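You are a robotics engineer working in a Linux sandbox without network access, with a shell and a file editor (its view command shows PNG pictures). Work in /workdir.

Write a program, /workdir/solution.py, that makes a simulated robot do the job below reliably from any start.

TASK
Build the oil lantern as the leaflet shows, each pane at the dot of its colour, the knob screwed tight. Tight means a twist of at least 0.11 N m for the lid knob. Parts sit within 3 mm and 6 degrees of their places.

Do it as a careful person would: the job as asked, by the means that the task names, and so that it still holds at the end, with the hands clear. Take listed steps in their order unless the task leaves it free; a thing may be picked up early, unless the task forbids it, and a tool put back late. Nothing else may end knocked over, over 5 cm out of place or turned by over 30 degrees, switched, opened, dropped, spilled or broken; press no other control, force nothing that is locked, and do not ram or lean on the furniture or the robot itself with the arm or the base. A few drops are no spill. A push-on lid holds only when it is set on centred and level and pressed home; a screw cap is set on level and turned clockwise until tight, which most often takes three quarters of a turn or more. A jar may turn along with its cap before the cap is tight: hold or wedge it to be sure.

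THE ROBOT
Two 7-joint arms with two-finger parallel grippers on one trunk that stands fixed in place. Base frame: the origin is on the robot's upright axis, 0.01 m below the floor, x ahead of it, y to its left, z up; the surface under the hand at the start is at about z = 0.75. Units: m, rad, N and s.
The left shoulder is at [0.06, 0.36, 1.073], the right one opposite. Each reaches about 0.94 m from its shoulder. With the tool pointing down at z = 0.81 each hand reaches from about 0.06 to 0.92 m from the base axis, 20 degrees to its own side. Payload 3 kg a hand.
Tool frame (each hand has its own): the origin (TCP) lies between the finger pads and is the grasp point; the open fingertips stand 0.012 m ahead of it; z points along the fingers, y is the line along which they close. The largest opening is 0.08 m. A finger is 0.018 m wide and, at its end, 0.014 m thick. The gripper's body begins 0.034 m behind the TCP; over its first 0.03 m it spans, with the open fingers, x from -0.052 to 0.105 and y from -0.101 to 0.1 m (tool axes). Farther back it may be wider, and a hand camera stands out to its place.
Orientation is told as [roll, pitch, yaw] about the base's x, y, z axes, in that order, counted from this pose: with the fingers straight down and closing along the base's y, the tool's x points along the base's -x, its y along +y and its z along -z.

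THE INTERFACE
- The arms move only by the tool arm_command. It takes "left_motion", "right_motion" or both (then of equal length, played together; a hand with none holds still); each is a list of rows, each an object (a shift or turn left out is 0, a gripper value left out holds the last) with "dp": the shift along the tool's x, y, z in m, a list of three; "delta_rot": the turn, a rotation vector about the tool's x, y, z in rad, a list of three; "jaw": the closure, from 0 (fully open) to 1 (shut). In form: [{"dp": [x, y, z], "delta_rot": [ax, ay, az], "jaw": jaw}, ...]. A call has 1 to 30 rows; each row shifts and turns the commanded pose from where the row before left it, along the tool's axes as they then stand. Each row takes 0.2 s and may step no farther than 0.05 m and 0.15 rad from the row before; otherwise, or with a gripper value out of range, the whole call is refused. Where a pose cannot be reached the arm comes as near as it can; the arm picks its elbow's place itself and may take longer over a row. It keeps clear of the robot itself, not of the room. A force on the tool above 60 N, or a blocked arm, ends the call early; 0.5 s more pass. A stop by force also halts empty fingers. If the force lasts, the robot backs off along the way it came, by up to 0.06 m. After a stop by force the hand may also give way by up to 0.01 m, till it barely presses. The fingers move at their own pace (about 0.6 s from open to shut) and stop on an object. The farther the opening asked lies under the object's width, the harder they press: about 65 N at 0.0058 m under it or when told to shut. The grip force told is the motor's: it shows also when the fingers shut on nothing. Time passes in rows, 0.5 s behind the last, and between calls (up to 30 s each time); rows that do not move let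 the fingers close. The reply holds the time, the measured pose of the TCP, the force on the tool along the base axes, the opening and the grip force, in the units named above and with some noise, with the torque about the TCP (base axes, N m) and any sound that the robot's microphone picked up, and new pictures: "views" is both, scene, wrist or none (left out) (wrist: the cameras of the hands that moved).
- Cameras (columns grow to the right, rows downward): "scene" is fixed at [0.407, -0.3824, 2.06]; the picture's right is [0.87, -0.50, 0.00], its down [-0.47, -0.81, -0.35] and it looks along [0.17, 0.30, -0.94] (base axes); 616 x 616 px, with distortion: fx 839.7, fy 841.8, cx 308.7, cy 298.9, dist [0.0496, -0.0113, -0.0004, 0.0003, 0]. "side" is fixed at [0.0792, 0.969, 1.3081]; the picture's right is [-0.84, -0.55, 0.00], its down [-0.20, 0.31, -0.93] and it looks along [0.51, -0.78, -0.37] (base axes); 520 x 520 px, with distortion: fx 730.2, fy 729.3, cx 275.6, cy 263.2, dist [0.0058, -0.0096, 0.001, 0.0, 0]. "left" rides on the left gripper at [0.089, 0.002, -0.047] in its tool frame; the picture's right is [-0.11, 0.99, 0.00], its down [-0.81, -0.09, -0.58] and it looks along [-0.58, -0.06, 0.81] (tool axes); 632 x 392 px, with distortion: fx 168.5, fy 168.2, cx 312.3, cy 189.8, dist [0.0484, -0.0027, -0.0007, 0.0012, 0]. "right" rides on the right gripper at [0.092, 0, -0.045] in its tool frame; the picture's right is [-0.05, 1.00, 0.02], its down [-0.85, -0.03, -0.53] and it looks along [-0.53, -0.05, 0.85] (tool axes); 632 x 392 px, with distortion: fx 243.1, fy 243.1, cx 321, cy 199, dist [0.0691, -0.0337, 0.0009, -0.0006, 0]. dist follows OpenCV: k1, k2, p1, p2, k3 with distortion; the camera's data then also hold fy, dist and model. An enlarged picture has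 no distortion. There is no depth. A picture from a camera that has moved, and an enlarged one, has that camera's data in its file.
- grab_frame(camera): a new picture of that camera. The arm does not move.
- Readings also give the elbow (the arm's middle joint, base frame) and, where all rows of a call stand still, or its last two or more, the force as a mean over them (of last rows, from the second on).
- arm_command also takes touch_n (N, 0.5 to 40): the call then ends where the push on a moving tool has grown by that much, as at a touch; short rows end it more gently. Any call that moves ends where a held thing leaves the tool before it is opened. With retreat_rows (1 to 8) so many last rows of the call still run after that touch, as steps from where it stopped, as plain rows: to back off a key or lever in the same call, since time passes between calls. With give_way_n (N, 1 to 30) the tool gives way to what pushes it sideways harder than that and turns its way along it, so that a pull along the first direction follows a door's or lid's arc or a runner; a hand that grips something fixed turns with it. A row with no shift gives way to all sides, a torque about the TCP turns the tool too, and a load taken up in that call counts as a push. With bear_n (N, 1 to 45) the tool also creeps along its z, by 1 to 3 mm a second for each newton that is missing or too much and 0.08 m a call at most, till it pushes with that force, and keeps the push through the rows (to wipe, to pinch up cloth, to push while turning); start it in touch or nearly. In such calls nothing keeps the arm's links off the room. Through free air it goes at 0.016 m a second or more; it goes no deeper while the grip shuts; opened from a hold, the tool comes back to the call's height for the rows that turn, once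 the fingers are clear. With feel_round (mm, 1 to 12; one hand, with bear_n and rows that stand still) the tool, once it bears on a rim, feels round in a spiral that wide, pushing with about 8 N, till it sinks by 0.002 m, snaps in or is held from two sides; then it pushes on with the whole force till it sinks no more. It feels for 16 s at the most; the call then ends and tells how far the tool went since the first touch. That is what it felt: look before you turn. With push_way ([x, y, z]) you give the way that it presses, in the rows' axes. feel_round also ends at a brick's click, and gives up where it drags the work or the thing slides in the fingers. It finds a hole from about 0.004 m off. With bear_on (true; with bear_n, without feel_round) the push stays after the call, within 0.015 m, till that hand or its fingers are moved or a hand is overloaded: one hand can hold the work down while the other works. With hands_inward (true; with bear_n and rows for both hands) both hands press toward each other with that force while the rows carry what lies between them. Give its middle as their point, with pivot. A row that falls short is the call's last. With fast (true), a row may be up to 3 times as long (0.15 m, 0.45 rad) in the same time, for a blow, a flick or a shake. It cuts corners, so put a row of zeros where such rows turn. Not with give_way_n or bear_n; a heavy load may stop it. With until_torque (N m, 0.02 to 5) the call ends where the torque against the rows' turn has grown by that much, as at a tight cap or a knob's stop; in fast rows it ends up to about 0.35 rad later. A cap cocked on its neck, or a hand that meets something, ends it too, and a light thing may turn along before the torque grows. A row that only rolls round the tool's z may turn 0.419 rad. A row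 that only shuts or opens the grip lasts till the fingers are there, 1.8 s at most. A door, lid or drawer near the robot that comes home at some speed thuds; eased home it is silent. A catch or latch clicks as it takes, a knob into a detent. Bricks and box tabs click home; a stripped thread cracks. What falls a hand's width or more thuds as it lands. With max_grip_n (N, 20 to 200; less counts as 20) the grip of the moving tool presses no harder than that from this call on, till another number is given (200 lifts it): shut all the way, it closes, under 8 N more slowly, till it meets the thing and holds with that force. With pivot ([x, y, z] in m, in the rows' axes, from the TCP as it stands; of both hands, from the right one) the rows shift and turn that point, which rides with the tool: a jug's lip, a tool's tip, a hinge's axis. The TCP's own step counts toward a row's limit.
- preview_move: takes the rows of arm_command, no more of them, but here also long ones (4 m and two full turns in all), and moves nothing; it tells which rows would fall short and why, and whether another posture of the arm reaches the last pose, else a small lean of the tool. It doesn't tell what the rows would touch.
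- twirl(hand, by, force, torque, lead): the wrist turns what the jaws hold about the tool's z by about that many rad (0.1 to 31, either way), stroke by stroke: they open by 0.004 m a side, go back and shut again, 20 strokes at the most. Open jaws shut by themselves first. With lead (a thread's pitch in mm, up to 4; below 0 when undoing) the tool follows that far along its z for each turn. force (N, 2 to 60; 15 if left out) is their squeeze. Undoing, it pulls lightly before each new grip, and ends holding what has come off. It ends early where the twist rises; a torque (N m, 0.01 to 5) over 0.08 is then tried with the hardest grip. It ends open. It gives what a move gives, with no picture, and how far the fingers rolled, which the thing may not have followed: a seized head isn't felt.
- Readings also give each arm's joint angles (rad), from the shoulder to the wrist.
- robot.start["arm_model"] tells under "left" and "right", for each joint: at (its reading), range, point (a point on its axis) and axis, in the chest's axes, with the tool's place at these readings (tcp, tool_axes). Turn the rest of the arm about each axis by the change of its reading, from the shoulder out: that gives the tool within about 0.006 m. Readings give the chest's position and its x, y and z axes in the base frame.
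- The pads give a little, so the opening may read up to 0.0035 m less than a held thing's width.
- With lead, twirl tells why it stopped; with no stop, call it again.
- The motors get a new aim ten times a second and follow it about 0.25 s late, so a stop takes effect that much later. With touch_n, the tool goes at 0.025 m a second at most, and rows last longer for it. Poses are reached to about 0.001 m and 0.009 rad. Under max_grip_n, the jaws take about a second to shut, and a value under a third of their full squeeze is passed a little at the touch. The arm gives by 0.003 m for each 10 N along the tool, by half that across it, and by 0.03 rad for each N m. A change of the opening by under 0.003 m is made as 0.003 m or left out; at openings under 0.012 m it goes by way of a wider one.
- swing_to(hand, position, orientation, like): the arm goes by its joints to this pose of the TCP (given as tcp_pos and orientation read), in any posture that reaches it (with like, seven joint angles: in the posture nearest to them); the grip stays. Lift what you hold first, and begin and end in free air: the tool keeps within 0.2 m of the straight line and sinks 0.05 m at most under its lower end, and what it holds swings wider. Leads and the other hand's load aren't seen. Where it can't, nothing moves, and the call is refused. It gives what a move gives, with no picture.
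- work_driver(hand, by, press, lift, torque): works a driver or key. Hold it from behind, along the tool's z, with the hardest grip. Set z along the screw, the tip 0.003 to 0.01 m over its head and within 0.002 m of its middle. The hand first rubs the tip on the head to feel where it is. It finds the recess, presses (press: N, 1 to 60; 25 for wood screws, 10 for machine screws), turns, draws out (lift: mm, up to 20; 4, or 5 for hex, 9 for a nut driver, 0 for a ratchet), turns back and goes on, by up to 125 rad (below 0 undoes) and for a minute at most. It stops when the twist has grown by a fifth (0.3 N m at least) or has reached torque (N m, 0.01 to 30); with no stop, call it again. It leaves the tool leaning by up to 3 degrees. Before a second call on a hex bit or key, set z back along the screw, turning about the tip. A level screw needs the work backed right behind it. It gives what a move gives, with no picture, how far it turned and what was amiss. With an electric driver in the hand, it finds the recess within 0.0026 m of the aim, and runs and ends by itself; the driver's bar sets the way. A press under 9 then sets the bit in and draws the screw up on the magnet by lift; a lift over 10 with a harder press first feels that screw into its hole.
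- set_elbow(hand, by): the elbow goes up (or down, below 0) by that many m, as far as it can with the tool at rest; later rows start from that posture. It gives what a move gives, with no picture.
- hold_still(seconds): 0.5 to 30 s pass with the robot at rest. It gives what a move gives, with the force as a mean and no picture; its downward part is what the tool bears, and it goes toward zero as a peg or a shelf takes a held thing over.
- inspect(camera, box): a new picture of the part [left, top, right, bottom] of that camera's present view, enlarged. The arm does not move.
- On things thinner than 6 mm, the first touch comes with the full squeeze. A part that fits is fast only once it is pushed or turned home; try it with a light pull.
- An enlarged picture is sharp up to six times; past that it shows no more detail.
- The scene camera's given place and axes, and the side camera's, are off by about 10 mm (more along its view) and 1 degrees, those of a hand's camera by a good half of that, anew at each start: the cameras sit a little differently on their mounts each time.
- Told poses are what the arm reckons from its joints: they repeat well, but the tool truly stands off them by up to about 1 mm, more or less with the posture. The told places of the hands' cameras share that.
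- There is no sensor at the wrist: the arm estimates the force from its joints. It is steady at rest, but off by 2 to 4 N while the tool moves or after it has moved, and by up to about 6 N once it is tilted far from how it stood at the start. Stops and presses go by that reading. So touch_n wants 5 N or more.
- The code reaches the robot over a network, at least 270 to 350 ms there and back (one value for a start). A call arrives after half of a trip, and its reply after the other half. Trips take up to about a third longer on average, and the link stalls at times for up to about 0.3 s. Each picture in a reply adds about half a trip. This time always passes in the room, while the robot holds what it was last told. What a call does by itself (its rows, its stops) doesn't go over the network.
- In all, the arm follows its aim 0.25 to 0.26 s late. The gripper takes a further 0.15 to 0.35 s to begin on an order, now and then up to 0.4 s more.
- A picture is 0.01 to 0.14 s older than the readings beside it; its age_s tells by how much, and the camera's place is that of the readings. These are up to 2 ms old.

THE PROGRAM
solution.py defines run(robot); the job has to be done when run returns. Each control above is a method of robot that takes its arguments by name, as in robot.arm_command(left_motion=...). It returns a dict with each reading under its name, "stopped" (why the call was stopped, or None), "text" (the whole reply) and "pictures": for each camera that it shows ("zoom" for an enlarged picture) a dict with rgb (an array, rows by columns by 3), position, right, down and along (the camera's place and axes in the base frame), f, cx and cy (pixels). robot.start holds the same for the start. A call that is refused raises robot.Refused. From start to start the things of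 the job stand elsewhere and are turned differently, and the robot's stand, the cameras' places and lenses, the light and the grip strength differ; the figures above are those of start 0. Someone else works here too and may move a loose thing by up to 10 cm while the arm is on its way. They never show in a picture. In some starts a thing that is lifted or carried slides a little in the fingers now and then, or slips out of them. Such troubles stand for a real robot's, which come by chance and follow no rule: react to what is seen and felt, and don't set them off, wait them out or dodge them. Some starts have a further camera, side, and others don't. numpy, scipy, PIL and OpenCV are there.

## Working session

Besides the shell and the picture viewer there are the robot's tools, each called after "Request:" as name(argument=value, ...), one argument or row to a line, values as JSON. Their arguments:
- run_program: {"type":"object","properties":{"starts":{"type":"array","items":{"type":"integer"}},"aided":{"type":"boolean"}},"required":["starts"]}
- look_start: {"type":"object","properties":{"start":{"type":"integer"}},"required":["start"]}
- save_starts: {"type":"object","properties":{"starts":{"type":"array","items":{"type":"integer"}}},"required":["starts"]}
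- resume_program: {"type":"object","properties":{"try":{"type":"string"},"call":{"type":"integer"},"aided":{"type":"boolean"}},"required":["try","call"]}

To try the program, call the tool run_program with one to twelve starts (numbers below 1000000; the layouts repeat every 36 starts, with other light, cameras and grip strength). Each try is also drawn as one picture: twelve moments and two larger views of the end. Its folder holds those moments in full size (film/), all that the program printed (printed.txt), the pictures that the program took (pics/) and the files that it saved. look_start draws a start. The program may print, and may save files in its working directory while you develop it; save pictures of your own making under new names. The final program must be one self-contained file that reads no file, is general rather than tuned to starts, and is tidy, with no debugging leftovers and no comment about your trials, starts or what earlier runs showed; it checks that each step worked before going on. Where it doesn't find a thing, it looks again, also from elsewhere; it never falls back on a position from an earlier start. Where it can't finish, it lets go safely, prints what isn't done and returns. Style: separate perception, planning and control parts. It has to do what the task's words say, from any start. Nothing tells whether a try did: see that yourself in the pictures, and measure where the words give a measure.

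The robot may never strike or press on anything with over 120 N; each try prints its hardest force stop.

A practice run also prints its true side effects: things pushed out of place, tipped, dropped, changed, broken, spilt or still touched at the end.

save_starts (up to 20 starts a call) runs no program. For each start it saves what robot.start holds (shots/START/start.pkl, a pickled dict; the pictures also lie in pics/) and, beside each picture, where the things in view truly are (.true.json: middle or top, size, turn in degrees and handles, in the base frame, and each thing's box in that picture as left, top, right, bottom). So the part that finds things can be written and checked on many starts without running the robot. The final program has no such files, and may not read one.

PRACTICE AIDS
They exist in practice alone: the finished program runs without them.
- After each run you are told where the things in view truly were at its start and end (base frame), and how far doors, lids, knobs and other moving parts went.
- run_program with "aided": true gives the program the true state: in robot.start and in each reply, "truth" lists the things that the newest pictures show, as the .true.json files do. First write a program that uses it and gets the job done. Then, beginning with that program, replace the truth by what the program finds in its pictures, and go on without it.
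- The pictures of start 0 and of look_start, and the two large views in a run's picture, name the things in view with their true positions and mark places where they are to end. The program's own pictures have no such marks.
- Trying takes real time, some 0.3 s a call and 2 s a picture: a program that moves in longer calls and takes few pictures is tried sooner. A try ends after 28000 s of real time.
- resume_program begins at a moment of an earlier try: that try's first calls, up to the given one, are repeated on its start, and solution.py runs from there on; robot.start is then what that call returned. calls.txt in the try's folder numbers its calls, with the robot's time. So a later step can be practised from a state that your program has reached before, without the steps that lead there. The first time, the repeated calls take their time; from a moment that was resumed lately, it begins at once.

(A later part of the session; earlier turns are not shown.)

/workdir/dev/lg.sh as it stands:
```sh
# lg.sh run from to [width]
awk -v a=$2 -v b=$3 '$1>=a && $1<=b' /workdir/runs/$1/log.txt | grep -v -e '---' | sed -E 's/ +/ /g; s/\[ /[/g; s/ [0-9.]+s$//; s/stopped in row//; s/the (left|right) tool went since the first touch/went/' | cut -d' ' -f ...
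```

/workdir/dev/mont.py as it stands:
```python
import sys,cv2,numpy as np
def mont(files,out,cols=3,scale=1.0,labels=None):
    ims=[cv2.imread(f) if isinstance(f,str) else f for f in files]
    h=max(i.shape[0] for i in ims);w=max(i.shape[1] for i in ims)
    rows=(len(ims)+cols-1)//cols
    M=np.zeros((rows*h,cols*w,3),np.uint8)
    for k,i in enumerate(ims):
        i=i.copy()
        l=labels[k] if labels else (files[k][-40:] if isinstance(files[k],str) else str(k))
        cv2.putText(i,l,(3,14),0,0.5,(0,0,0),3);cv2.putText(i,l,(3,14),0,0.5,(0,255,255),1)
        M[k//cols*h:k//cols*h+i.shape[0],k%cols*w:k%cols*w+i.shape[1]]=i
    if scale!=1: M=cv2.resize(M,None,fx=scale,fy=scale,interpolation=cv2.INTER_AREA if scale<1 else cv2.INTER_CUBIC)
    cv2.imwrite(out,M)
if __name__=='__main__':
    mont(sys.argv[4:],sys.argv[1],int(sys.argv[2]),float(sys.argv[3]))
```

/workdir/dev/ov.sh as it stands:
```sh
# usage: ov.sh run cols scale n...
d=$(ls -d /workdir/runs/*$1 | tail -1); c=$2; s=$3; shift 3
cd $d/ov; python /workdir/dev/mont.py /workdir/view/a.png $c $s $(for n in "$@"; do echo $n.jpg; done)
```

```bash
cd /workdir && awk '$1>=641 && $1<=658' runs/031_start14/joints.txt | cut -c1-62; grep -l "bear_n" runs/*/log.txt | tr '\n' ' '
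```

```text
641 right [0.72, -0.1801, 0.897] [0.005, 0.002, -2.929] [-0.01
642 right [0.72, -0.1801, 0.8972] [0.005, 0.002, -2.929] [-0.0
643 right [0.7202, -0.1799, 0.8971] [0.005, 0.007, -2.929] [-0
644 right [0.7202, -0.1799, 0.8971] [0.005, 0.007, -2.929] [-0
645 right [0.7203, -0.1802, 0.8958] [0.005, -0.004, -1.25] [0.
646 right [0.7206, -0.1802, 0.8959] [0.002, -0.004, -1.249] [0
647 right [0.7204, -0.1802, 0.8958] [0.004, -0.003, -1.252] [0
648 right [0.7193, -0.1798, 0.893] [0.005, -0.001, -2.922] [-0
651 right [0.7205, -0.1809, 0.8944] [0.005, -0.002, -2.93] [-0
652 right [0.7204, -0.1808, 0.8943] [0.005, -0.002, -2.93] [-0
653 right [0.7208, -0.1805, 0.8943] [0.007, 0.005, -2.93] [-0.
654 right [0.7205, -0.1807, 0.8943] [0.005, 0.007, -2.931] [-0
655 right [0.7206, -0.1806, 0.8937] [0.005, -0.004, -1.243] [0
656 right [0.7208, -0.1807, 0.8937] [0.003, -0.004, -1.243] [0
657 right [0.7205, -0.1808, 0.8936] [0.002, -0.003, -1.243] [0
658 right [0.7202, -0.1809, 0.8897] [0.005, 0.0, -2.929] [-0.1
runs/021_start4/log.txt runs/022_start1/log.txt runs/022_start3/log.txt runs/031_start14/log.txt runs/031_start15/log.txt runs/031_start17/log.txt runs/031_start18/log.txt runs/031_start19/log.txt 
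```

```bash
cd /workdir && for s in 15 17 18 19; do echo == $s; grep -a -A22 -m1 "wring 2.3 {}" runs/031_start$s/log.txt | grep -a -e reached -e wring -e touched | sed -E 's/^([-0-9.]+ ){20}//; s/ +/ /g' | cut -c1-90; done
```

```text
== 15
625 1177 wring 2.3 {} [0.709 0.106 0.94 ] -0.07
646 1201 wring -3.5 {} [0.709 0.106 0.94 ] -0.03
649 1206 reached [ 0.2 -0.3 0.6] [0.2 0.1 0.1]
653 1215 wring 4.6 {'bear_n': 15} [0.709 0.105 0.899] -0.01
656 1222 wring -4.6 {} [0.709 0.106 0.897] -0.09
659 1224 reached [ 0.1 -0.5 -2.2] [ 0.1 -0. 0.1]
663 1234 wring 4.6 {'bear_n': 15} [0.71 0.104 0.897] 0.0
666 1240 wring -4.6 {} [0.708 0.104 0.892] 0.03
669 1243 reached [ 0.3 -0.1 -4.4] [0. 0. 0.2]
673 1252 wring 4.6 {'bear_n': 15} [0.707 0.104 0.893] 0.06
676 1258 wring -4.6 {} [0.706 0.104 0.888] -0.03
679 1261 reached [ 0.2 0.1 -6.1] [-0. -0.1 0.2]
== 17
621 1158 wring 2.3 {} [0.694 0.081 0.936] -0.16
642 1182 wring -3.5 {} [0.693 0.08 0.936] -0.2
645 1186 reached [ 0.1 -0.3 -0.8] [-0.2 0.1 -0. ]
649 1195 wring 4.6 {'bear_n': 15} [0.694 0.08 0.895] -0.23
652 1201 wring -4.6 {} [0.694 0.08 0.893] -0.23
655 1204 reached [ 0.1 -0.5 -1.7] [ 0. -0.2 0.1]
659 1213 wring 4.6 {'bear_n': 15} [0.694 0.079 0.893] -0.08
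662 1219 wring -4.6 {} [0.693 0.079 0.889] -0.28
665 1222 reached [ 0.5 -0.5 -4.3] [-0.2 -0. 0.1]
669 1231 wring 4.6 {'bear_n': 15} [0.694 0.082 0.89 ] -0.27
672 1238 wring -4.6 {} [0.694 0.082 0.885] -0.24
675 1240 reached [ 0.1 0.7 -7. ] [-0.1 -0.2 0. ]
== 18
622 1167 wring 2.3 {} [ 0.666 -0.047 0.925] -0.02
643 1190 wring -3.5 {} [ 0.667 -0.047 0.925] -0.02
646 1194 reached [ 0.4 -0.2 0.9] [ 0. 0.2 -0.2]
650 1203 wring 4.6 {'bear_n': 15} [ 0.668 -0.046 0.884] -0.03
653 1209 wring -4.6 {} [ 0.669 -0.047 0.884] -0.09
656 1212 reached [0.4 0.4 0.2] [ 0. -0.1 -0.1]
660 1221 wring 4.6 {'bear_n': 15} [ 0.668 -0.045 0.882] -0.11
663 1227 wring -4.6 {} [ 0.669 -0.045 0.88 ] -0.12
666 1230 reached [ 0.2 0.1 -2.5] [ 0.1 -0.2 -0.1]
670 1239 wring 4.6 {'bear_n': 15} [ 0.668 -0.045 0.88 ] -0.08
673 1245 wring -4.6 {} [ 0.669 -0.044 0.877] 0.06
676 1248 reached [ 0.4 -0.1 -3.3] [ 0.1 -0.2 0.1]
== 19
679 1344 wring 2.3 {} [ 0.735 -0.014 0.957] 0.08
700 1368 wring -3.5 {} [ 0.735 -0.015 0.957] -0.05
703 1372 reached [-0. -0.2 0.6] [ 0.1 -0.3 -0. ]
707 1381 wring 4.6 {'bear_n': 15} [ 0.737 -0.018 0.914] -0.07
710 1387 wring -4.6 {} [ 0.736 -0.017 0.913] -0.16
713 1390 reached [-0.8 -0.4 -2. ] [ 0.3 -0.3 -0.1]
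717 1399 wring 4.6 {'bear_n': 15} [ 0.736 -0.017 0.912] -0.06
720 1406 wring -4.6 {} [ 0.736 -0.017 0.908] -0.07
723 1408 reached [-0.7 0.3 -3.4] [ 0.2 -0.2 -0.4]
727 1418 wring 4.6 {'bear_n': 15} [ 0.736 -0.016 0.91 ] -0.08
730 1424 wring -4.6 {} [ 0.736 -0.015 0.904] -0.07
733 1426 reached [-0.5 0.3 -5.7] [ 0.2 -0.1 -0.2]
```

```bash
cd /workdir && for r in 021_start4 022_start1 022_start3; do echo == $r; grep -a "wring" runs/$r/log.txt | sed -E 's/^([-0-9.]+ ){20}//; s/ +/ /g; s/.bear_n.: //' | awk '{printf "%s %s %s | ", $4,$5,$(NF-1)} END{print ""}'; done; grep -n "PRESSES" dev/src_022/60*; for r in 022_start1 022_start3; do tail -32 runs/$r/joints.txt | cut -c1-36 | sed -n '1,8p;26,32p'; done
```

```text
== 021_start4
2.3 {} 1.4] | 4.6 {15} 16.7] | -4.6 {} -2.6] | 4.6 {15} 13.2] | -4.6 {} 1.5] | 4.6 {15} 14.4] | -4.6 {} 1.1] | 4.6 {15} 13.9] | -4.6 {} 2.5] | 4.6 {15} 15.7] | -4.6 {} 1.9] | 4.6 {15} 14.8] | -4.6 {} -0.3] | 4.6 {15} 12.7] | -4.6 {} 1.4] | 2.3 {32} 32.5] | 
== 022_start1
2.3 {} -1.5] | 4.6 {15} 16.7] | -4.6 {} -0.6] | 4.6 {15} 15.8] | -4.6 {} -0.3] | 4.6 {15} 12.9] | -4.6 {} -0.8] | 4.6 {15} 13.7] | -4.6 {} 0.8] | 4.6 {15} 14.8] | -4.6 {} -0.1] | 4.6 {15} 14.5] | -4.6 {} -0.9] | 4.6 {15} 15.3] | -4.6 {} -0.5] | 2.3 {32} 29.9] | 
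== 022_start3
2.3 {} -0.1] | 4.6 {15} 15.5] | -4.6 {} 0.6] | 4.6 {15} 13.5] | -4.6 {} 0.1] | 4.6 {15} 13.5] | -4.6 {} -0.3] | 4.6 {15} 13.3] | -4.6 {} 1.2] | 4.6 {15} 13.6] | -4.6 {} 0.5] | 4.6 {15} 15.9] | -4.6 {} -0.6] | 4.6 {15} ] | -4.6 {} -0.3] | 2.3 {32} 33.8] | 
14:    PRESSES = [15] * 7 + [32, 32, 42, 42]
188:        for press in self.PRESSES:tail: cannot open 'runs/022_start1/joints.txt' for reading: No such file or directory
tail: cannot open 'runs/022_start3/joints.txt' for reading: No such file or directory
```

```bash
cd /workdir && for r in 021_start4 022_start1; do echo == $r; grep -a "wring" runs/$r/log.txt | sed -E 's/^([-0-9.]+ ){20}//; s/ +/ /g; s/.bear_n.: //; s/\[ /[/g' | awk '{printf "%s %s %s | ", $4,$5,$8} END{print ""}'; done; awk '($1>=742 && $1<=746)||($1>=765 && $1<=769)' runs/031_start14/joints.txt | cut -c1-62; echo; tail -30 runs/031_start19/joints.txt | cut -c1-62 | sed -n '1,6p;24,30p'; tail -22 runs/031_start19/log.txt | cut -c1-170
```

```text
== 021_start4
2.3 {} 0.914] | 4.6 {15} 0.893] | -4.6 {} 0.891] | 4.6 {15} 0.893] | -4.6 {} 0.893] | 4.6 {15} 0.894] | -4.6 {} 0.895] | 4.6 {15} 0.893] | -4.6 {} 0.894] | 4.6 {15} 0.893] | -4.6 {} 0.893] | 4.6 {15} 0.893] | -4.6 {} 0.893] | 4.6 {15} 0.893] | -4.6 {} 0.895] | 2.3 {32} 0.893] | 
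== 022_start1
2.3 {} 0.913] | 4.6 {15} 0.892] | -4.6 {} 0.891] | 4.6 {15} 0.891] | -4.6 {} 0.89 | 4.6 {15} 0.89 | -4.6 {} 0.89 | 4.6 {15} 0.892] | -4.6 {} 0.891] | 4.6 {15} 0.891] | -4.6 {} 0.891] | 4.6 {15} 0.89 | -4.6 {} 0.888] | 4.6 {15} 0.889] | -4.6 {} 0.888] | 2.3 {32} 0.887] | 
742 right [0.7231, -0.1832, 0.8887] [0.002, 0.002, -2.932] [-0
743 right [0.7231, -0.1831, 0.8886] [0.002, 0.007, -2.932] [-0
744 right [0.7232, -0.1831, 0.8885] [0.002, 0.01, -2.932] [-0.
745 right [0.7221, -0.1829, 0.8883] [-0.009, -0.004, 1.057] [0
746 right [0.7221, -0.183, 0.8883] [-0.009, -0.003, 1.004] [0.
765 right [0.7226, -0.1822, 0.888] [0.002, -0.017, -0.141] [0.
766 right [0.7235, -0.1817, 0.8882] [0.002, -0.015, -0.147] [0
767 right [0.7232, -0.1817, 0.8882] [0.002, -0.015, -0.147] [0
768 right [0.7227, -0.1826, 0.9141] [-0.002, -0.004, -0.147] [
769 right [0.7232, -0.1824, 0.9343] [0.002, -0.005, -2.941] [-

804 right [0.7378, -0.0155, 0.9107] [-0.009, 0.003, -2.723] [0
805 right [0.7379, -0.0153, 0.9104] [-0.005, 0.019, -2.723] [0
806 right [0.738, -0.0152, 0.9104] [-0.005, 0.021, -2.723] [0.
807 right [0.7375, -0.0152, 0.9102] [-0.011, -0.016, 1.264] [0
808 right [0.7376, -0.0149, 0.9103] [-0.008, -0.016, 1.206] [0
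809 right [0.7376, -0.015, 0.9102] [-0.01, -0.017, 1.145] [0.3
827 right [0.7381, -0.0149, 0.9099] [0.003, -0.023, 0.066] [0.
828 right [0.738, -0.0143, 0.9103] [0.003, -0.011, 0.058] [0.4
829 right [0.7378, -0.0146, 0.9101] [0.002, -0.011, 0.058] [0.
830 right [0.7368, -0.0142, 0.9381] [0.005, 0.002, 0.058] [0.4
833 right [0.2884, -0.5292, 1.0481] [0.004, -0.007, -0.499] [-
834 right [0.2893, -0.5289, 1.0484] [0.002, -0.007, -0.499] [-
835 right [0.2892, -0.5292, 1.0483] [0.002, -0.005, -0.499] [-
763  1484    reached [-0.9  0.5 -8.4] [ 0.2 -0.1  0.2]
764  1486    shut knob 22.8
767  1494    wring 4.6 {'bear_n': 15} [ 0.736 -0.014  0.906] 0.03
770  1500    wring -4.6 {} [ 0.737 -0.013  0.903] 0.1
771  1500   #278 see lid 0.87 d[4.5 2.9 0.6] r[-0.1 -0.1  0.2]  0.1s
772  1500   #279 see knob 0.91 d[0.  0.6 0.3] r[ 0. -0. -0.]  0.1s
773  1503    ! right [0.7411, -0.01, 0.9061] [-0.5, -0.4, 1.2] 0.0385 stopped in row 4 (right hand): touch
773  1503    touched [-0.6  1.1 -7.5] [ 0.3 -0.3  0.6]
774  1504    shut knob 22.5
777  1510    wring 2.3 {'bear_n': 24} [ 0.74  -0.014  0.907] 0.11
0.05 0.0 -0.01 0.09 0.19 0.12 0.14 0.09 -0.04 0.01 0.08 0.12 0.08 0.17 0.07 0.08 0.15 0.01 0.08 0.14 800  1538    wring -3.5 {} [ 0.74  -0.009  0.906] -0.05
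801  1538   #280 see lid 0.89 d[-2.4 -5.  -0.5] r[-0.1 -0.2 -8.1]  0.1s
802  1538   #281 see knob 0.89 d[-0.3  0.1 -0.7] r[ 0.1 -0.  -0. ]  0.1s
803  1541    reached [-1.   0.6 -1.7] [0.5 0.1 0.3]
804  1542    shut knob 21.9
807  1548    wring 2.3 {'bear_n': 30} [ 0.738 -0.015  0.91 ] 0.1
0.2 0.27 0.2 0.26 0.17 0.16 0.16 0.19 0.22 0.07 0.15 0.19 0.11 0.26 0.33 0.05 0.27 0.03 0.07 0.22 831  1574   #282 see base 0.90 d[0.3 0.9 0. ] r[ 0.   0.  -0.3]  0.1s
832  1574   #283 see lid 0.85 d[-0.6  1.4 -0.3] r[ 0.2 -0.1  1.4]  0.1s
834  1583    elbow [-0.1311, -0.31, 1.3331]
835  1584    elbow [-0.1091, -0.275, 1.3391]
835  1584 END
835  1584 real 2401 cpu 113
```

```bash
cd /workdir && sh dev/lg.sh 031_start0 485 600 130 | grep -v -e elbow -e settle
```

```text
485 948 reached [-0. 1.1 2.1] [-0.1 -0. -0.2]
488 951 #197 see base 0.90 d[0.1 -0.1 0.1] r[-0. -0. 0.]
489 951 #198 see red pane 0.92 d[0.1 0.3 0.1] r[-0. 0. -0.5] true[-0.2 -0.3 0.2]
489 951 PLACED red pane [0.1 0.3 0.1] base
489 951 PLAN green pane right cost 23.6 w49.3 tilt 15 roll -0.9 at [0.849 -0.095 0.755] -> base
491 957 #199 see pane rack 0.67 d[0.4 -0. 0. ] r[-0. 0. 0.1]
492 957 #200 see green pane 0.90 d[0.5 0.2 -0. ] r[-0. -0.1 -0.1] true[0.3 0.4 -0.8]
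493 962 reached [-0.5 0.9 0.2] [0.2 -0.1 -0. ]
494 962 #201 see green pane 0.92 d[0.2 -0. 0. ] r[-0. -0. -0.] true[0.5 0.4 -0.8]
497 967 reached [-0. 0.1 -0.1] [0.2 -0.1 -0. ]
498 969 shut green pane 48.8
501 973 #202 see base 0.67 d[0.3 -0.2 0.1] r[-0. -0. -0.2]
502 973 #203 held green pane 0.78 d[-0.1 0.4 -0.3] r[0.2 0. -0.2] true[0. -0.2 -0.3]
503 977 reached [0.2 0.5 0.2] [0. 0.1 0.1]
504 977 #204 see base 0.70 d[-0. -0. -0.] r[-0. 0. 0.1]
505 977 #205 held green pane 0.80 d[0.4 0.1 0. ] r[0. -0.3 0.1] true[0.8 0.2 -0.2]
509 988 reached [1.4 0.6 0.7] [0.1 -0.1 0.1]
512 991 #206 see base 0.28 d[0.8 0.4 -0. ] r[-0. 0. 0.]
513 991 #207 see base 0.27 d[0.9 0.3 0. ] r[-0. 0. 0.]
513 991 TROUBLE put the base is not where it was
525 1023 #208 side base 0.77 d[-0.7 0.3 -0.4] r[-0. 0.1 0.2]
525 1023 #209 side base 0.77 d[-0.7 0.3 -0.4] r[-0. 0.1 0.2]
525 1023 #210 side base 0.77 d[-0.7 0.3 -0.4] r[-0. 0.1 0.2]
525 1023 ROUND base True False [0.72 0.05 0.749] 0 [0.77, 0.03, 0.06, 0.13, 0.04, 0.11, 0.11, 0.1, 0.15, 0.15, 0.13, 0.11, 0.09, 0
525 1023 PLAN crown right cost 2.2 w37.6 tilt 0 roll -0.1 at [0.701 -0.325 0.75 ] -> base
528 1043 #211 see crown 0.93 d[-0.5 -0.4 -0. ] r[-0. 0. -0.] true[0.1 0.6 -0.2]
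529 1049 reached [0.3 0.4 -0.1] [-0.3 0. -0.2]
530 1049 #212 see crown 0.92 d[0.2 -0.4 -0.4] r[-0. 0. -0.] true[0.2 0.2 -0.6]
532 1053 reached [0.1 -0.1 0.1] [0.2 -0.2 -0.2]
533 1055 shut crown 37.8
537 1062 #213 see base 0.86 d[0.3 0. 0.1] r[-0. -0. -0.]
538 1062 #214 held crown 0.87 d[-0.4 0.2 0.2] r[0.1 0. 0.1] true[0.1 0.3 -0.9]
539 1066 reached [0.4 -0.3 0.5] [-0.2 0.1 -0. ]
540 1066 #215 see base 0.85 d[0.2 -0.2 0.1] r[-0. -0. -0.]
541 1066 #216 held crown 0.92 d[-0.2 -0.1 0.1] r[-0. 0. -0.] true[0. -0.2 0.1]
543 1072 reached [0.9 0. 2.8] [0. -0.1 -0. ]
546 1075 #217 see base 0.86 d[-0.1 0.1 0.1] r[-0. 0. 0.]
547 1075 #218 see crown 0.93 d[0.6 -0.2 -0.1] r[0. -0. -0.] true[-0.5 -0.1 0. ]
547 1075 PLACED crown [0.6 -0.2 -0.1] base
547 1075 PLAN bowl left cost 1.0 w54.1 tilt 0 roll 1.3 at [0.574 0.079 0.75 ] -> crown
551 1090 #219 see bowl 0.84 d[0.3 -0.5 -0.2] r[-0. 0. -0.]
552 1096 reached [0.8 0.6 0.4] [0. -0.1 -0.1]
553 1096 #220 see bowl 0.04 d[-1.2 -3.9 -0.1] r[0. 0. 0.]
553 1096 TROUBLE advance the bowl is not where it was
559 1111 #221 side bowl 0.78 d[0.4 -0.3 -0.1] r[-0.9 -0.1 0. ]
559 1111 #222 side bowl 0.78 d[0.4 -0.3 -0.1] r[-0.9 -0.1 0. ]
559 1111 #223 side bowl 0.78 d[0.4 -0.3 -0.1] r[-0.9 -0.1 0. ]
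559 1111 ROUND bowl True False [0.513 0.113 0.749] 1 [0.78, 0.33, 0.3, 0.35, 0.0]
559 1111 PLAN bowl left cost 0.4 w54.1 tilt 1 roll 0.8 at [0.513 0.113 0.749] -> crown
561 1118 #224 see bowl 0.80 d[0.6 -0. -0.2] r[0. 0. -0.]
562 1124 reached [1.8 0. -0.9] [0.1 0.2 -0.2]
563 1124 #225 see bowl 0.79 d[-0.1 -0.2 -0.3] r[0. 0. 0.]
567 1130 reached [1.2 0.3 -0.5] [0.1 0.1 -0.2]
568 1132 shut bowl 53.5
572 1138 #226 see base 0.89 d[-0.4 -0.1 -0. ] r[-0. 0. -0.3]
573 1138 #227 see crown 0.85 d[0.1 0.5 -0.5] r[0.2 -0. 0.3] true[-0.9 0.3 -0.5]
574 1138 #228 held bowl 0.78 d[0.6 0.1 0. ] r[0.4 -0.3 -0. ]
575 1142 reached [0.8 0.5 0.2] [0.1 -0.5 0.1]
576 1142 #229 see base 0.87 d[-0.2 -0.2 0. ] r[-0. -0. 0.]
577 1142 #230 see crown 0.87 d[0.1 -0.1 -0. ] r[-0. 0. -0.1] true[-1. -0. -0.5]
578 1142 #231 held bowl 0.84 d[0.2 0.2 0. ] r[0.2 -0.2 -0. ]
582 1150 reached [0.7 -0.2 2.7] [0. -0.1 0.2]
585 1153 #232 see base 0.88 d[0.3 0.1 -0. ] r[-0. 0. -0.]
586 1153 #233 see bowl 0.14 d[0.3 -0. 0. ] r[-0.1 -0.1 -0. ]
586 1153 TROUBLE put the bowl is not where it was
592 1171 #234 side bowl 0.21 d[0.2 -0.5 0.7] r[-0.3 0.8 0. ]
592 1171 #235 side bowl 0.21 d[0.2 -0.5 0.7] r[-0.3 0.8 0. ]
592 1171 #236 side bowl 0.21 d[0.2 -0.5 0.7] r[-0.3 0.8 0. ]
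592 1171 ROUND bowl False False [0.721 0.05 0.845] 0 [0.21, 0.09, 0.07, 0.08, 0.13, 0.12, 0.09, 0.05, 0.06, 0.05, 0.07, 0.16, 0.12
595 1185 #237 see post rack 0.88 d[-0.3 0.1 -0. ] r[-0. 0. -0.]
596 1185 #238 see pane rack 0.79 d[-0.3 0.5 0.1] r[-0. -0. -0.1]
597 1185 #239 see lid 0.85 d[0. 0.1 -0.1] r[-0. 0. -0.]
598 1185 #240 see knob 0.85 d[0. -0. -0.] r[0. -0. -0.]
599 1185 #241 see bowl 0.10 d[1. -6.7 0. ] r[0. 0. -0.]
600 1185 #242 see bowl 0.10 d[4.5 -1.9 -0. ] r[0. -0. -0.]
```

View /workdir/runs/031_start0/film.png

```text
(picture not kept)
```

```bash
cd /workdir && sh dev/ov.sh 031_start0 3 0.6 231 233 234 235 236 206; grep -a -A14 "^578" runs/031_start0/log.txt | head -12 | cut -c1-150;  awk '$1>=578 && $1<=586' runs/031_start0/joints.txt | cut -c1-62; sed -n '580,588p' runs/031_start0/calls.txt | cut -c1-250
```

```text
578  1142   #231 held bowl 0.84 d[0.2 0.2 0. ] r[ 0.2 -0.2 -0. ]  0.2s
581  1148    settle [ 0.4  0.9 -0.1] [ 0.1 -0.   0.2]
582  1150    reached [ 0.7 -0.2  2.7] [ 0.  -0.1  0.2]
585  1153   #232 see base 0.88 d[ 0.3  0.1 -0. ] r[-0.  0. -0.]  0.1s
586  1153   #233 see bowl 0.14 d[ 0.3 -0.   0. ] r[-0.1 -0.1 -0. ]  0.0s
586  1153 TROUBLE put the bowl is not where it was
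586  1153 ---
592  1171   #234 side bowl 0.21 d[ 0.2 -0.5  0.7] r[-0.3  0.8  0. ]  6.9s
592  1171   #235 side bowl 0.21 d[ 0.2 -0.5  0.7] r[-0.3  0.8  0. ]  6.9s
592  1171   #236 side bowl 0.21 d[ 0.2 -0.5  0.7] r[-0.3  0.8  0. ]  6.9s
592  1171 ROUND bowl False False [0.721 0.05  0.845] 0 [0.21, 0.09, 0.07, 0.08, 0.13, 0.12, 0.09, 0.05, 0.06, 0.05, 0.07, 0.16, 0.12, 0.06, 0.1, 0.13,
595  1185   #237 see post rack 0.88 d[-0.3  0.1 -0. ] r[-0.  0. -0.]  0.0s
579 left [0.7218, 0.05, 0.891] [-0.01, 0.0, -1.286] [0.19, 0.7
580 left [0.7218, 0.0502, 0.8907] [-0.01, 0.0, -1.286] [0.19, 
581 left [0.7218, 0.0502, 0.8907] [-0.01, 0.0, -1.286] [0.19, 
582 left [0.7221, 0.0491, 0.868] [-0.009, -0.002, -1.286] [0.1
583 left [0.7212, 0.049, 0.8689] [-0.002, -0.004, -1.286] [0.1
584 left [0.721, 0.0503, 0.9011] [-0.007, -0.003, -1.285] [0.1
580 1146.6 s arm_command
581 1147.7 s arm_command
582 1150.5 s arm_command
583 1151.8 s arm_command
584 1153.3 s arm_command
585 1153.7 s inspect
586 1154.3 s inspect
587 1160.5 s arm_command
588 1160.9 s inspect
```

View /workdir/view/a.png

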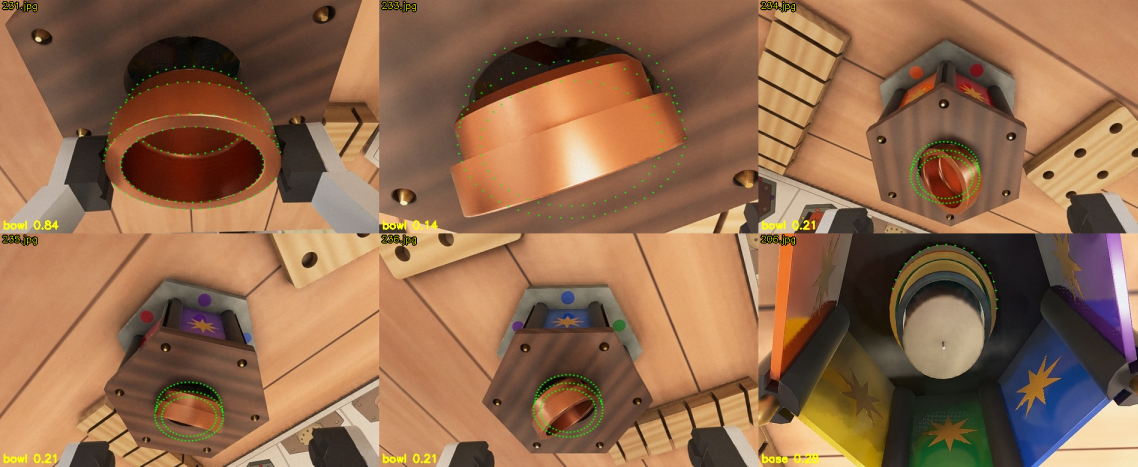

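```bash
cd /workdir && cat > solution.py <<'E'
import cv2, numpy as np
def run(robot):
    def pic(n):
        p=robot.inspect(camera="left",box=[216,110,416,300])["pictures"]["zoom"]["rgb"]
        cv2.imwrite(f"p{n}.jpg",np.asarray(p)[...,::-1])
    def say(r): print([r.get("left_"+k) for k in ("tcp_pos","orientation","ft_force","wrist_torque","width","grasp_force")],r.get("stopped"),r["text"][-80:].replace("\n"," "))
    say(robot.start);pic(0)
    say(robot.arm_command(left_motion=[{"jaw":1-0.0681/0.08}]));pic(1)
    for k in range(3):
        say(robot.arm_command(left_motion=[{"dp":[0,0,-0.0117]}]));pic(2+k)
E
```

```text
(no output)
```

Request:
resume_program(
  try="031_start0",
  call=582,
  aided=true,
)

```text
start 0: the program ran to its end; ended at 1158 s after 9 calls; force stops 0; side effects: none; picture: runs/032_start0/film.png
truly, at the start (base frame, m): grooved post middle [0.596, 0.243, 0.809], turned 159.0 degrees; grooved post middle [0.597, 0.194, 0.809], turned -118.0 degrees; grooved post middle [0.643, 0.244, 0.809], turned 6.0 degrees; grooved post middle [0.644, 0.195, 0.809], turned -63.0 degrees; grooved post middle [0.69, 0.245, 0.809], turned -175.0 degrees; grooved post middle [0.691, 0.196, 0.809], turned -135.0 degrees; red pane middle [0.917, -0.084, 0.794], turned -81.0 degrees; orange pane middle [0.751, -0.111, 0.794], turned 99.0 degrees; yellow pane middle [0.784, -0.106, 0.794], turned 99.0 degrees; green pane middle [0.851, -0.095, 0.794], turned 99.0 degrees; blue pane middle [0.884, -0.089, 0.794], turned 99.0 degrees; purple pane middle [0.817, -0.1, 0.794], turned -81.0 degrees; drip dish middle [0.826, -0.271, 0.757], turned -64.0 degrees; candle cup middle [0.767, 0.184, 0.761], turned 99.0 degrees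; votive candle middle [0.732, 0.353, 0.766], turned -106.0 degrees; lantern crown middle [0.7, -0.326, 0.755], turned -17.0 degrees
truly, at the end (base frame, m): grooved post middle [0.665, 0.064, 0.806], turned 165.0 degrees; grooved post middle [0.681, 0.008, 0.806], turned -135.0 degrees; grooved post middle [0.737, -0.006, 0.806], turned 46.0 degrees; grooved post middle [0.706, 0.106, 0.806], turned -134.0 degrees; grooved post middle [0.777, 0.036, 0.806], turned -134.0 degrees; grooved post middle [0.762, 0.091, 0.806], turned 166.0 degrees; red pane middle [0.673, 0.036, 0.805], turned -74.0 degrees; orange pane middle [0.709, 0.001, 0.805], turned -14.0 degrees; yellow pane middle [0.757, 0.015, 0.805], turned 46.0 degrees; green pane middle [0.769, 0.063, 0.805], turned 106.0 degrees; blue pane middle [0.734, 0.099, 0.805], turned 165.0 degrees; purple pane middle [0.685, 0.085, 0.805], turned -134.0 degrees; drip dish middle [0.722, 0.049, 0.768], turned 148.0 degrees; candle cup middle [0.723, 0.05, 0.776], turned -20.0 degrees; votive candle middle [0.724, 0.049, 0.785], turned -120.0 degrees; lantern crown middle [0.721, 0.05, 0.851], turned 46.0 degrees
[[0.7218, 0.0491, 0.8679], [-0.009, -0.002, -1.286], [-1.6, 0.3, 4.1], [-0.09, -0.17, -0.06], 0.0535, 37.9] None 1, 1.073] chest axes: [[1.0, 0.0, 0.0001], [0.0, 1.0, 0.0], [-0.0001, 0.0, 1.0]]
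[[0.7211, 0.0487, 0.869], [-0.002, -0.004, -1.286], [-2.0, -0.4, 6.7], [0.0, -0.16, 0.09], 0.0682, 0.1] None 1, 1.073] chest axes: [[1.0, 0.0, 0.0002], [0.0, 1.0, 0.0], [-0.0002, 0.0, 1.0]]
[[0.7214, 0.0495, 0.8767], [-0.007, -0.004, -1.286], [-0.4, -1.0, -0.2], [-0.05, 0.03, -0.05], 0.0684, 0.0] None 3] chest axes: [[1.0, 0.0, -0.0001], [0.0, 1.0, -0.0001], [0.0001, 0.0001, 1.0]]
[[0.7213, 0.0496, 0.8883], [-0.007, -0.003, -1.285], [-0.4, -1.0, -0.7], [0.04, 0.05, 0.06], 0.0684, 0.1] None 1, 1.073] chest axes: [[1.0, 0.0, -0.0001], [0.0, 1.0, 0.0], [0.0001, 0.0, 1.0]]
[[0.7208, 0.0494, 0.9001], [-0.009, -0.003, -1.286], [0.2, -0.8, -1.1], [-0.04, -0.06, 0.0], 0.0684, 0.1] None , 0.0001, 1.073] chest axes: [[1.0, 0.0, 0.0], [0.0, 1.0, 0.0], [0.0, 0.0, 1.0]]
```

```bash
cd /workdir/runs/032_start0 && python3 /workdir/dev/mont.py /workdir/view/a.png 3 0.7 p0.jpg p1.jpg p2.jpg p3.jpg p4.jpg
```

```text
(no output)
```

View /workdir/view/a.png

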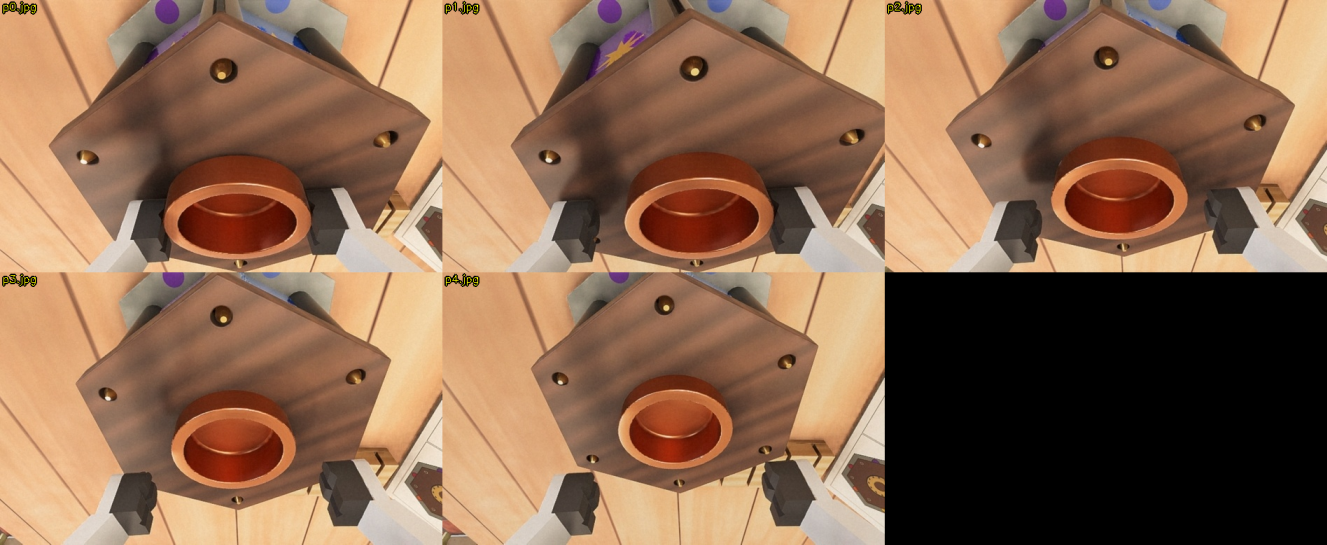

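```bash
cd /workdir && sh dev/lg.sh 031_start19 176 290 130 | grep -v -e elbow | head -90
```

```text
176 371 #67 see base 0.91 d[-0. -0.2 -0. ] r[-0. 0. 0.]
177 371 #68 see candle 0.73 d[1.3 0.2 0.3] r[-0.1 -0.1 0. ] true[1.4 0.4 -1.3]
177 371 PLACED candle [1.3 0.2 0.3] cup
177 371 PLAN post left cost 1.9 w18.4 tilt 15 roll -0.3 at [0.662 0.279 0.769] -> base
181 387 #69 see post rack 0.51 d[-0.9 -0.4 -0.3] r[0. -0. -0.]
182 387 #70 see post 0.68 d[0.7 -0.6 -0.3] r[-0.4 -0.1 13. ] true[-0.3 -0.6 0.4]
182 387 PLAN post left cost 1.8 w18.4 tilt 15 roll -0.1 at [0.662 0.278 0.768] -> base
184 391 #71 see post rack 0.48 d[0.2 -0.4 -0.2] r[0. -0. -0.]
185 391 #72 see post 0.76 d[0.7 -0.8 -0.2] r[-0.2 -0.3 0. ] true[0.4 -1.5 -0. ]
186 395 reached [-0.3 0.1 0.5] [-0.2 -0.1 -0.1]
187 395 #73 see post 0.72 d[0.3 0.1 -0. ] r[-0. -0.1 0.4] true[0.6 -1.4 -0. ]
188 396 settle [-0.5 -0. 0.7] [-0.2 0.1 0. ]
189 399 reached [0.1 0.7 -0.2] [-0. -0.2 0. ]
190 401 shut post 18.0
193 407 #74 see base 0.97 d[0.1 0.9 -0.3] r[0. 0. -0.]
194 407 #75 held post 0.52 d[0.4 0.6 -0.5] r[0.7 -0. -0.4] true[1.3 -1.4 -1.2]
195 414 reached [-0. 1. 0.6] [0.1 -0.2 0.2]
196 414 #76 see base 0.93 d[-0.4 -0.2 0.2] r[-0. 0. -0.]
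197 414 #77 held post 0.56 d[0.1 0.1 0. ] r[-0. 0. -0.1] true[0.8 -1.2 -1.3]
200 418 settle [-0.5 0.7 0.5] [0.1 -0.2 0.1]
201 421 ! left [0.7962, -0.0148, 0.851] [-0.1, -0.4, 1.5] 0.0196  9 (left hand): touch
201 421 touched [0. -0. 15.] [0.1 -0.2 0.1]
203 422 #78 see base 0.93 d[0.1 0.2 -0.2] r[0. 0. 0.]
204 422 #79 held post 0.53 d[-0.1 0.1 -0. ] r[0. 0.1 -0. ] true[1.3 -1.4 -1.2]
205 425 settle [-0.2 -0.2 0.4] [0.1 -0.1 0.1]
206 427 ! left [0.7961, -0.015, 0.851] [1.2, -1.6, 2.4] 0.0196  8 (left hand): touch
206 427 touched [-0.1 -0.4 15.2] [0.1 -0.1 0. ]
208 429 #80 see base 0.92 d[0. -0.1 -0.1] r[0. 0. -0.]
209 429 #81 held post 0.49 d[0. 0.1 -0. ] r[0. -0. -0.1] true[0.7 -1.2 -1.2]
210 431 settle [0.4 0.2 0.2] [-0.2 0.2 -0.4]
211 434 ! left [0.7958, -0.0148, 0.8511] [0.6, -0.7, 2.6] 0.0196  8 (left hand): touch
211 434 touched [-0.4 -0.1 15.3] [-0. 0.1 -0.1]
212 451 ! left [0.7953, -0.0164, 0.8504] [5.1, -2.4, 8.7] 0.0196 went: [-0.0009, -0.0014, -0.0007]
214 453 #82 see base 0.90 d[0.2 0.1 0.1] r[0. 0. 0.]
215 453 #83 held post 0.43 d[-0.2 -0. -0.1] r[-0. 0.1 0. ] true[1.5 -2. -2. ]
216 458 settle [-0.1 -0.2 0.1] [-0. 0.2 -0. ]
217 460 ! left [0.7967, -0.0148, 0.8504] [0.5, -2.5, 2.8] 0.0196  8 (left hand): touch
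217 460 touched [0.3 -0.2 14.4] [-0. 0.2 -0. ]
218 478 ! left [0.796, -0.0164, 0.8495] [6.9, -2.4, 6.7] 0.0196 went: [-0.0007, -0.0017, -0.0006]
220 479 #84 see base 0.90 d[-0.2 -0.1 0.1] r[0. 0. -0.]
221 479 #85 held post 0.44 d[-0.5 0.3 -0.2] r[0.1 0.3 0.2] true[1.5 -2.3 -2.4]
222 484 settle [-0.1 -0.1 0.2] [0.3 -0.2 -0.2]
223 487 ! left [0.7964, -0.0149, 0.8497] [0.3, -3.1, 0.4] 0.0196  9 (left hand): touch
223 487 touched [0. 0. 13.5] [0.3 -0.2 -0.2]
224 504 ! left [0.7984, -0.0145, 0.8491] [0.1, 0.0, 7.2] 0.0196 went: [0.0017, 0.0003, -0.0007]
225 506 TROUBLE put the post does not go in
227 510 #86 see post rack 0.52 d[0. 0.2 -0.1] r[0. -0. -0.2]
228 510 #87 held post 0.41 d[-0.7 -0.4 -0. ] r[-0.2 0.4 0.5] true[1.7 -2.2 -3.8]
229 519 reached [-1.9 -0.9 -0.3] [0.1 0. 0.4]
230 519 #88 see post rack 0.52 d[0.1 0.1 -0.1] r[0. -0. 0.1]
231 519 #89 held post 0.40 d[-0. -0. -0.] r[-0. 0. 0.2] true[1.5 -2.9 -3.3]
234 527 settle [-1.1 -0. -0.6] [-0.4 -0.2 -0. ]
235 529 ! left [0.6597, 0.2804, 0.8528] [0.6, -2.3, 2.4] 0.0196  8 (left hand): touch
235 529 touched [-0.5 -0.6 13.6] [0.1 0.1 -0. ]
237 530 #90 see post rack 0.53 d[0.2 -0. -0.1] r[0. -0. 0.1]
238 530 #91 held post 0.37 d[0.2 0.1 -0.1] r[0. -0.1 0.1] true[1.9 -2.6 -3.3]
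239 536 settle [-0.1 0.1 0.3] [0.1 -0. -0. ]
240 538 ! left [0.6605, 0.281, 0.853] [0.5, -3.2, 1.4] 0.0196  8 (left hand): touch
240 538 touched [0.1 0.1 13.8] [0.1 -0. -0. ]
242 540 #92 see post rack 0.52 d[-0.3 -0. -0.1] r[0. -0. -0.]
243 540 #93 held post 0.37 d[-0. 0.1 0. ] r[0. -0. 0.1] true[1.4 -2.3 -3.7]
244 545 settle [0.3 -0.2 0.2] [0.1 -0. 0.1]
245 547 ! left [0.6604, 0.2808, 0.8529] [0.7, -0.5, 1.9] 0.0196  8 (left hand): touch
245 547 touched [0.3 -0.1 13.8] [0.1 -0. 0.1]
246 556 ! left [0.663, 0.2769, 0.8393] [1.6, -2.6, 1.0] 0.0196 went: [0.0023, -0.0038, -0.0136]  2 (left hand): it sank and bears 
249 559 #94 see post rack 0.54 d[0.9 0.4 -0. ] r[0. -0. 0.6]
250 559 #95 see post 0.66 d[0.4 -0.1 0.1] r[0.1 0.2 0.7] true[0.5 -0.6 0.1]
250 559 PLACED post [0.4 -0.1 0.1] post rack
250 559 PLAN post left cost 2.1 w18.4 tilt 15 roll -1.3 at [0.763 0.263 0.768] -> base
252 566 #96 see post rack 0.50 d[-1.1 0.2 -0.1] r[0. 0. -0.7]
253 566 #97 see post 0.73 d[-0.8 -0.2 -0.1] r[-0.1 0.3 6.5] true[-0.8 -0.3 -0.1]
253 566 PLAN post left cost 2.2 w18.4 tilt 15 roll -1.2 at [0.761 0.263 0.767] -> base
255 570 #98 see post rack 0.51 d[-0.7 0.3 -0.2] r[0. -0. 0.1]
256 570 #99 see post 0.73 d[0.8 -0.5 0.1] r[0.1 -0.1 0.6] true[-0.8 -0.6 -0.2]
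257 574 reached [-0.2 0.2 0.3] [-0.1 0.1 -0.1]
258 574 #100 see post 0.72 d[0.1 -0.3 0.1] r[0.1 -0.1 0.2] true[-0.8 -0.9 -0. ]
259 576 settle [-0. 0.5 0.8] [0. -0.2 0.3]
260 578 reached [-0.2 0.3 -0.3] [0. -0.2 0.3]
261 580 shut post 18.0
264 587 #101 see base 0.96 d[0.1 -0. -0. ] r[0. 0. 0.1]
265 587 #102 held post 0.57 d[0.3 -0.2 0.1] r[-0.1 -0.1 0.1] true[1.8 -0.2 0. ]
266 594 reached [-0.5 0.2 0.5] [-0. -0.1 -0.2]
267 594 #103 see base 0.90 d[-0.1 0.1 0.1] r[-0. 0. -0.]
268 594 #104 held post 0.59 d[0. 0. 0.] r[0.1 0. 0. ] true[1.3 -0.1 -0.4]
269 596 settle [-0.5 0.1 0.4] [0.1 -0.1 -0.1]
270 599 ! left [0.7957, -0.0176, 0.85] [0.0, -1.9, 2.5] 0.0196  9 (left hand): touch
270 599 touched [0.5 -0.3 14.6] [0.1 -0.1 -0.1]
272 600 #105 see base 0.88 d[-0.1 -0.3 -0.1] r[-0. 0. 0.]
273 600 #106 held post 0.60 d[-0. 0. 0.] r[0.1 0. 0. ] true[1.5 0.2 -0.8]
274 602 settle [-0.4 -0.2 -0.4] [0.2 -0.1 -0.1]
```

```bash
cd /workdir && grep -a BASE runs/031_start19/log.txt | cut -c1-330; sh dev/ov.sh 031_start19 3 0.8 72 73 77 91 102 76;  sh dev/lg.sh 031_start19 274 380 130 | grep -e PLAN -e touched -e went -e "held" -e PLACED
```

```text
 61   146 BASE [ 0.735 -0.018  0.747] 1.0876 [1.086] ['green', 'blue', 'purple', 'red', 'orange', 'yellow'] [(array([-1.262, -1.139, -3.651]), array([ 0.396, -0.267,  0.203])), (array([ 1.304, -1.478,  3.312]), array([-0.194, -0.267, -0.547]))]
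275 605 touched [1.1 -0.2 14.2] [0.2 -0.1 -0.1]
278 606 #108 held post 0.62 d[-0. 0. 0.] r[0.1 0. 0. ] true[1.6 -0.4 0.1]
280 612 touched [0.9 0.2 14.5] [0. 0.1 0.2]
281 616 ! left [0.7968, -0.0172, 0.8371] [0.5, -2.9, 2.0] 0.0196 went: [0.0009, 0.0003, -0.0126]  2 (left hand): it sank and bears
285 619 PLACED post [0.6 0.1 -0.4] base
285 619 PLAN post right cost 2.1 w18.4 tilt 15 roll -0.7 at [0.652 0.227 0.767] -> base
292 638 PLAN post right cost 2.1 w18.4 tilt 15 roll -0.9 at [0.654 0.228 0.768] -> base
304 658 #117 held post 0.70 d[-0.2 0. 0.6] r[-0.1 0.1 0.1] true[1.4 -0.2 0.7]
307 665 #119 held post 0.71 d[-0.1 -0.1 0. ] r[-0.1 0.1 0.1] true[1.2 -0.7 1.2]
315 676 PLACED post [-0.1 0.4 -0.5] base
315 676 PLAN post left cost 0.7 w18.4 tilt 0 roll -0.0 at [0.663 0.279 0.768] -> base
329 706 #126 held post 0.59 d[0.3 0.4 0.3] r[0.3 -0.3 -0.1] true[-1.1 -1.2 -0.1]
332 712 #128 held post 0.55 d[0.1 0.1 0.1] r[0. -0.1 -0.1] true[-1. -0.8 -0.7]
336 719 touched [-0.5 -0.8 14.1] [0. -0.1 -0.2]
339 721 #130 held post 0.57 d[-0.1 -0. 0. ] r[-0. 0. -0.2] true[-0.1 -1.3 0.1]
345 729 PLACED post [0.2 0.1 -0.3] base
345 729 PLAN post left cost 0.9 w18.4 tilt 0 roll 0.8 at [0.754 0.21 0.768] -> base
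348 737 PLAN post left cost 1.2 w18.4 tilt 0 roll -0.1 at [0.754 0.211 0.768] -> base
360 758 #139 held post 0.44 d[0.1 0.2 0.6] r[0. 0.3 -0.2] true[1.3 0.6 -0.2]
363 767 #141 held post 0.51 d[-0. 0. 0.1] r[-0. 0. -0.2] true[1.3 0.4 -0.1]
365 772 touched [0.7 -0.1 14.8] [0.2 0.2 -0.1]
368 774 #143 held post 0.57 d[-0.1 0. 0. ] r[-0. 0.1 -0.1] true[1.5 0.1 0.3]
370 779 touched [0.7 0.6 14.1] [-0.2 0. -0.2]
373 780 #145 held post 0.56 d[0.1 0. 0. ] r[-0. -0. -0.1] true[1.3 -0.1 0.6]
375 786 touched [0.6 -0.2 2.1] [0.1 -0.4 0.3]
379 789 PLACED post [0.3 0. -0.4] base
379 789 PLAN post left cost 0.7 w18.4 tilt 0 roll -0.3 at [0.712 0.271 0.768] -> base
```

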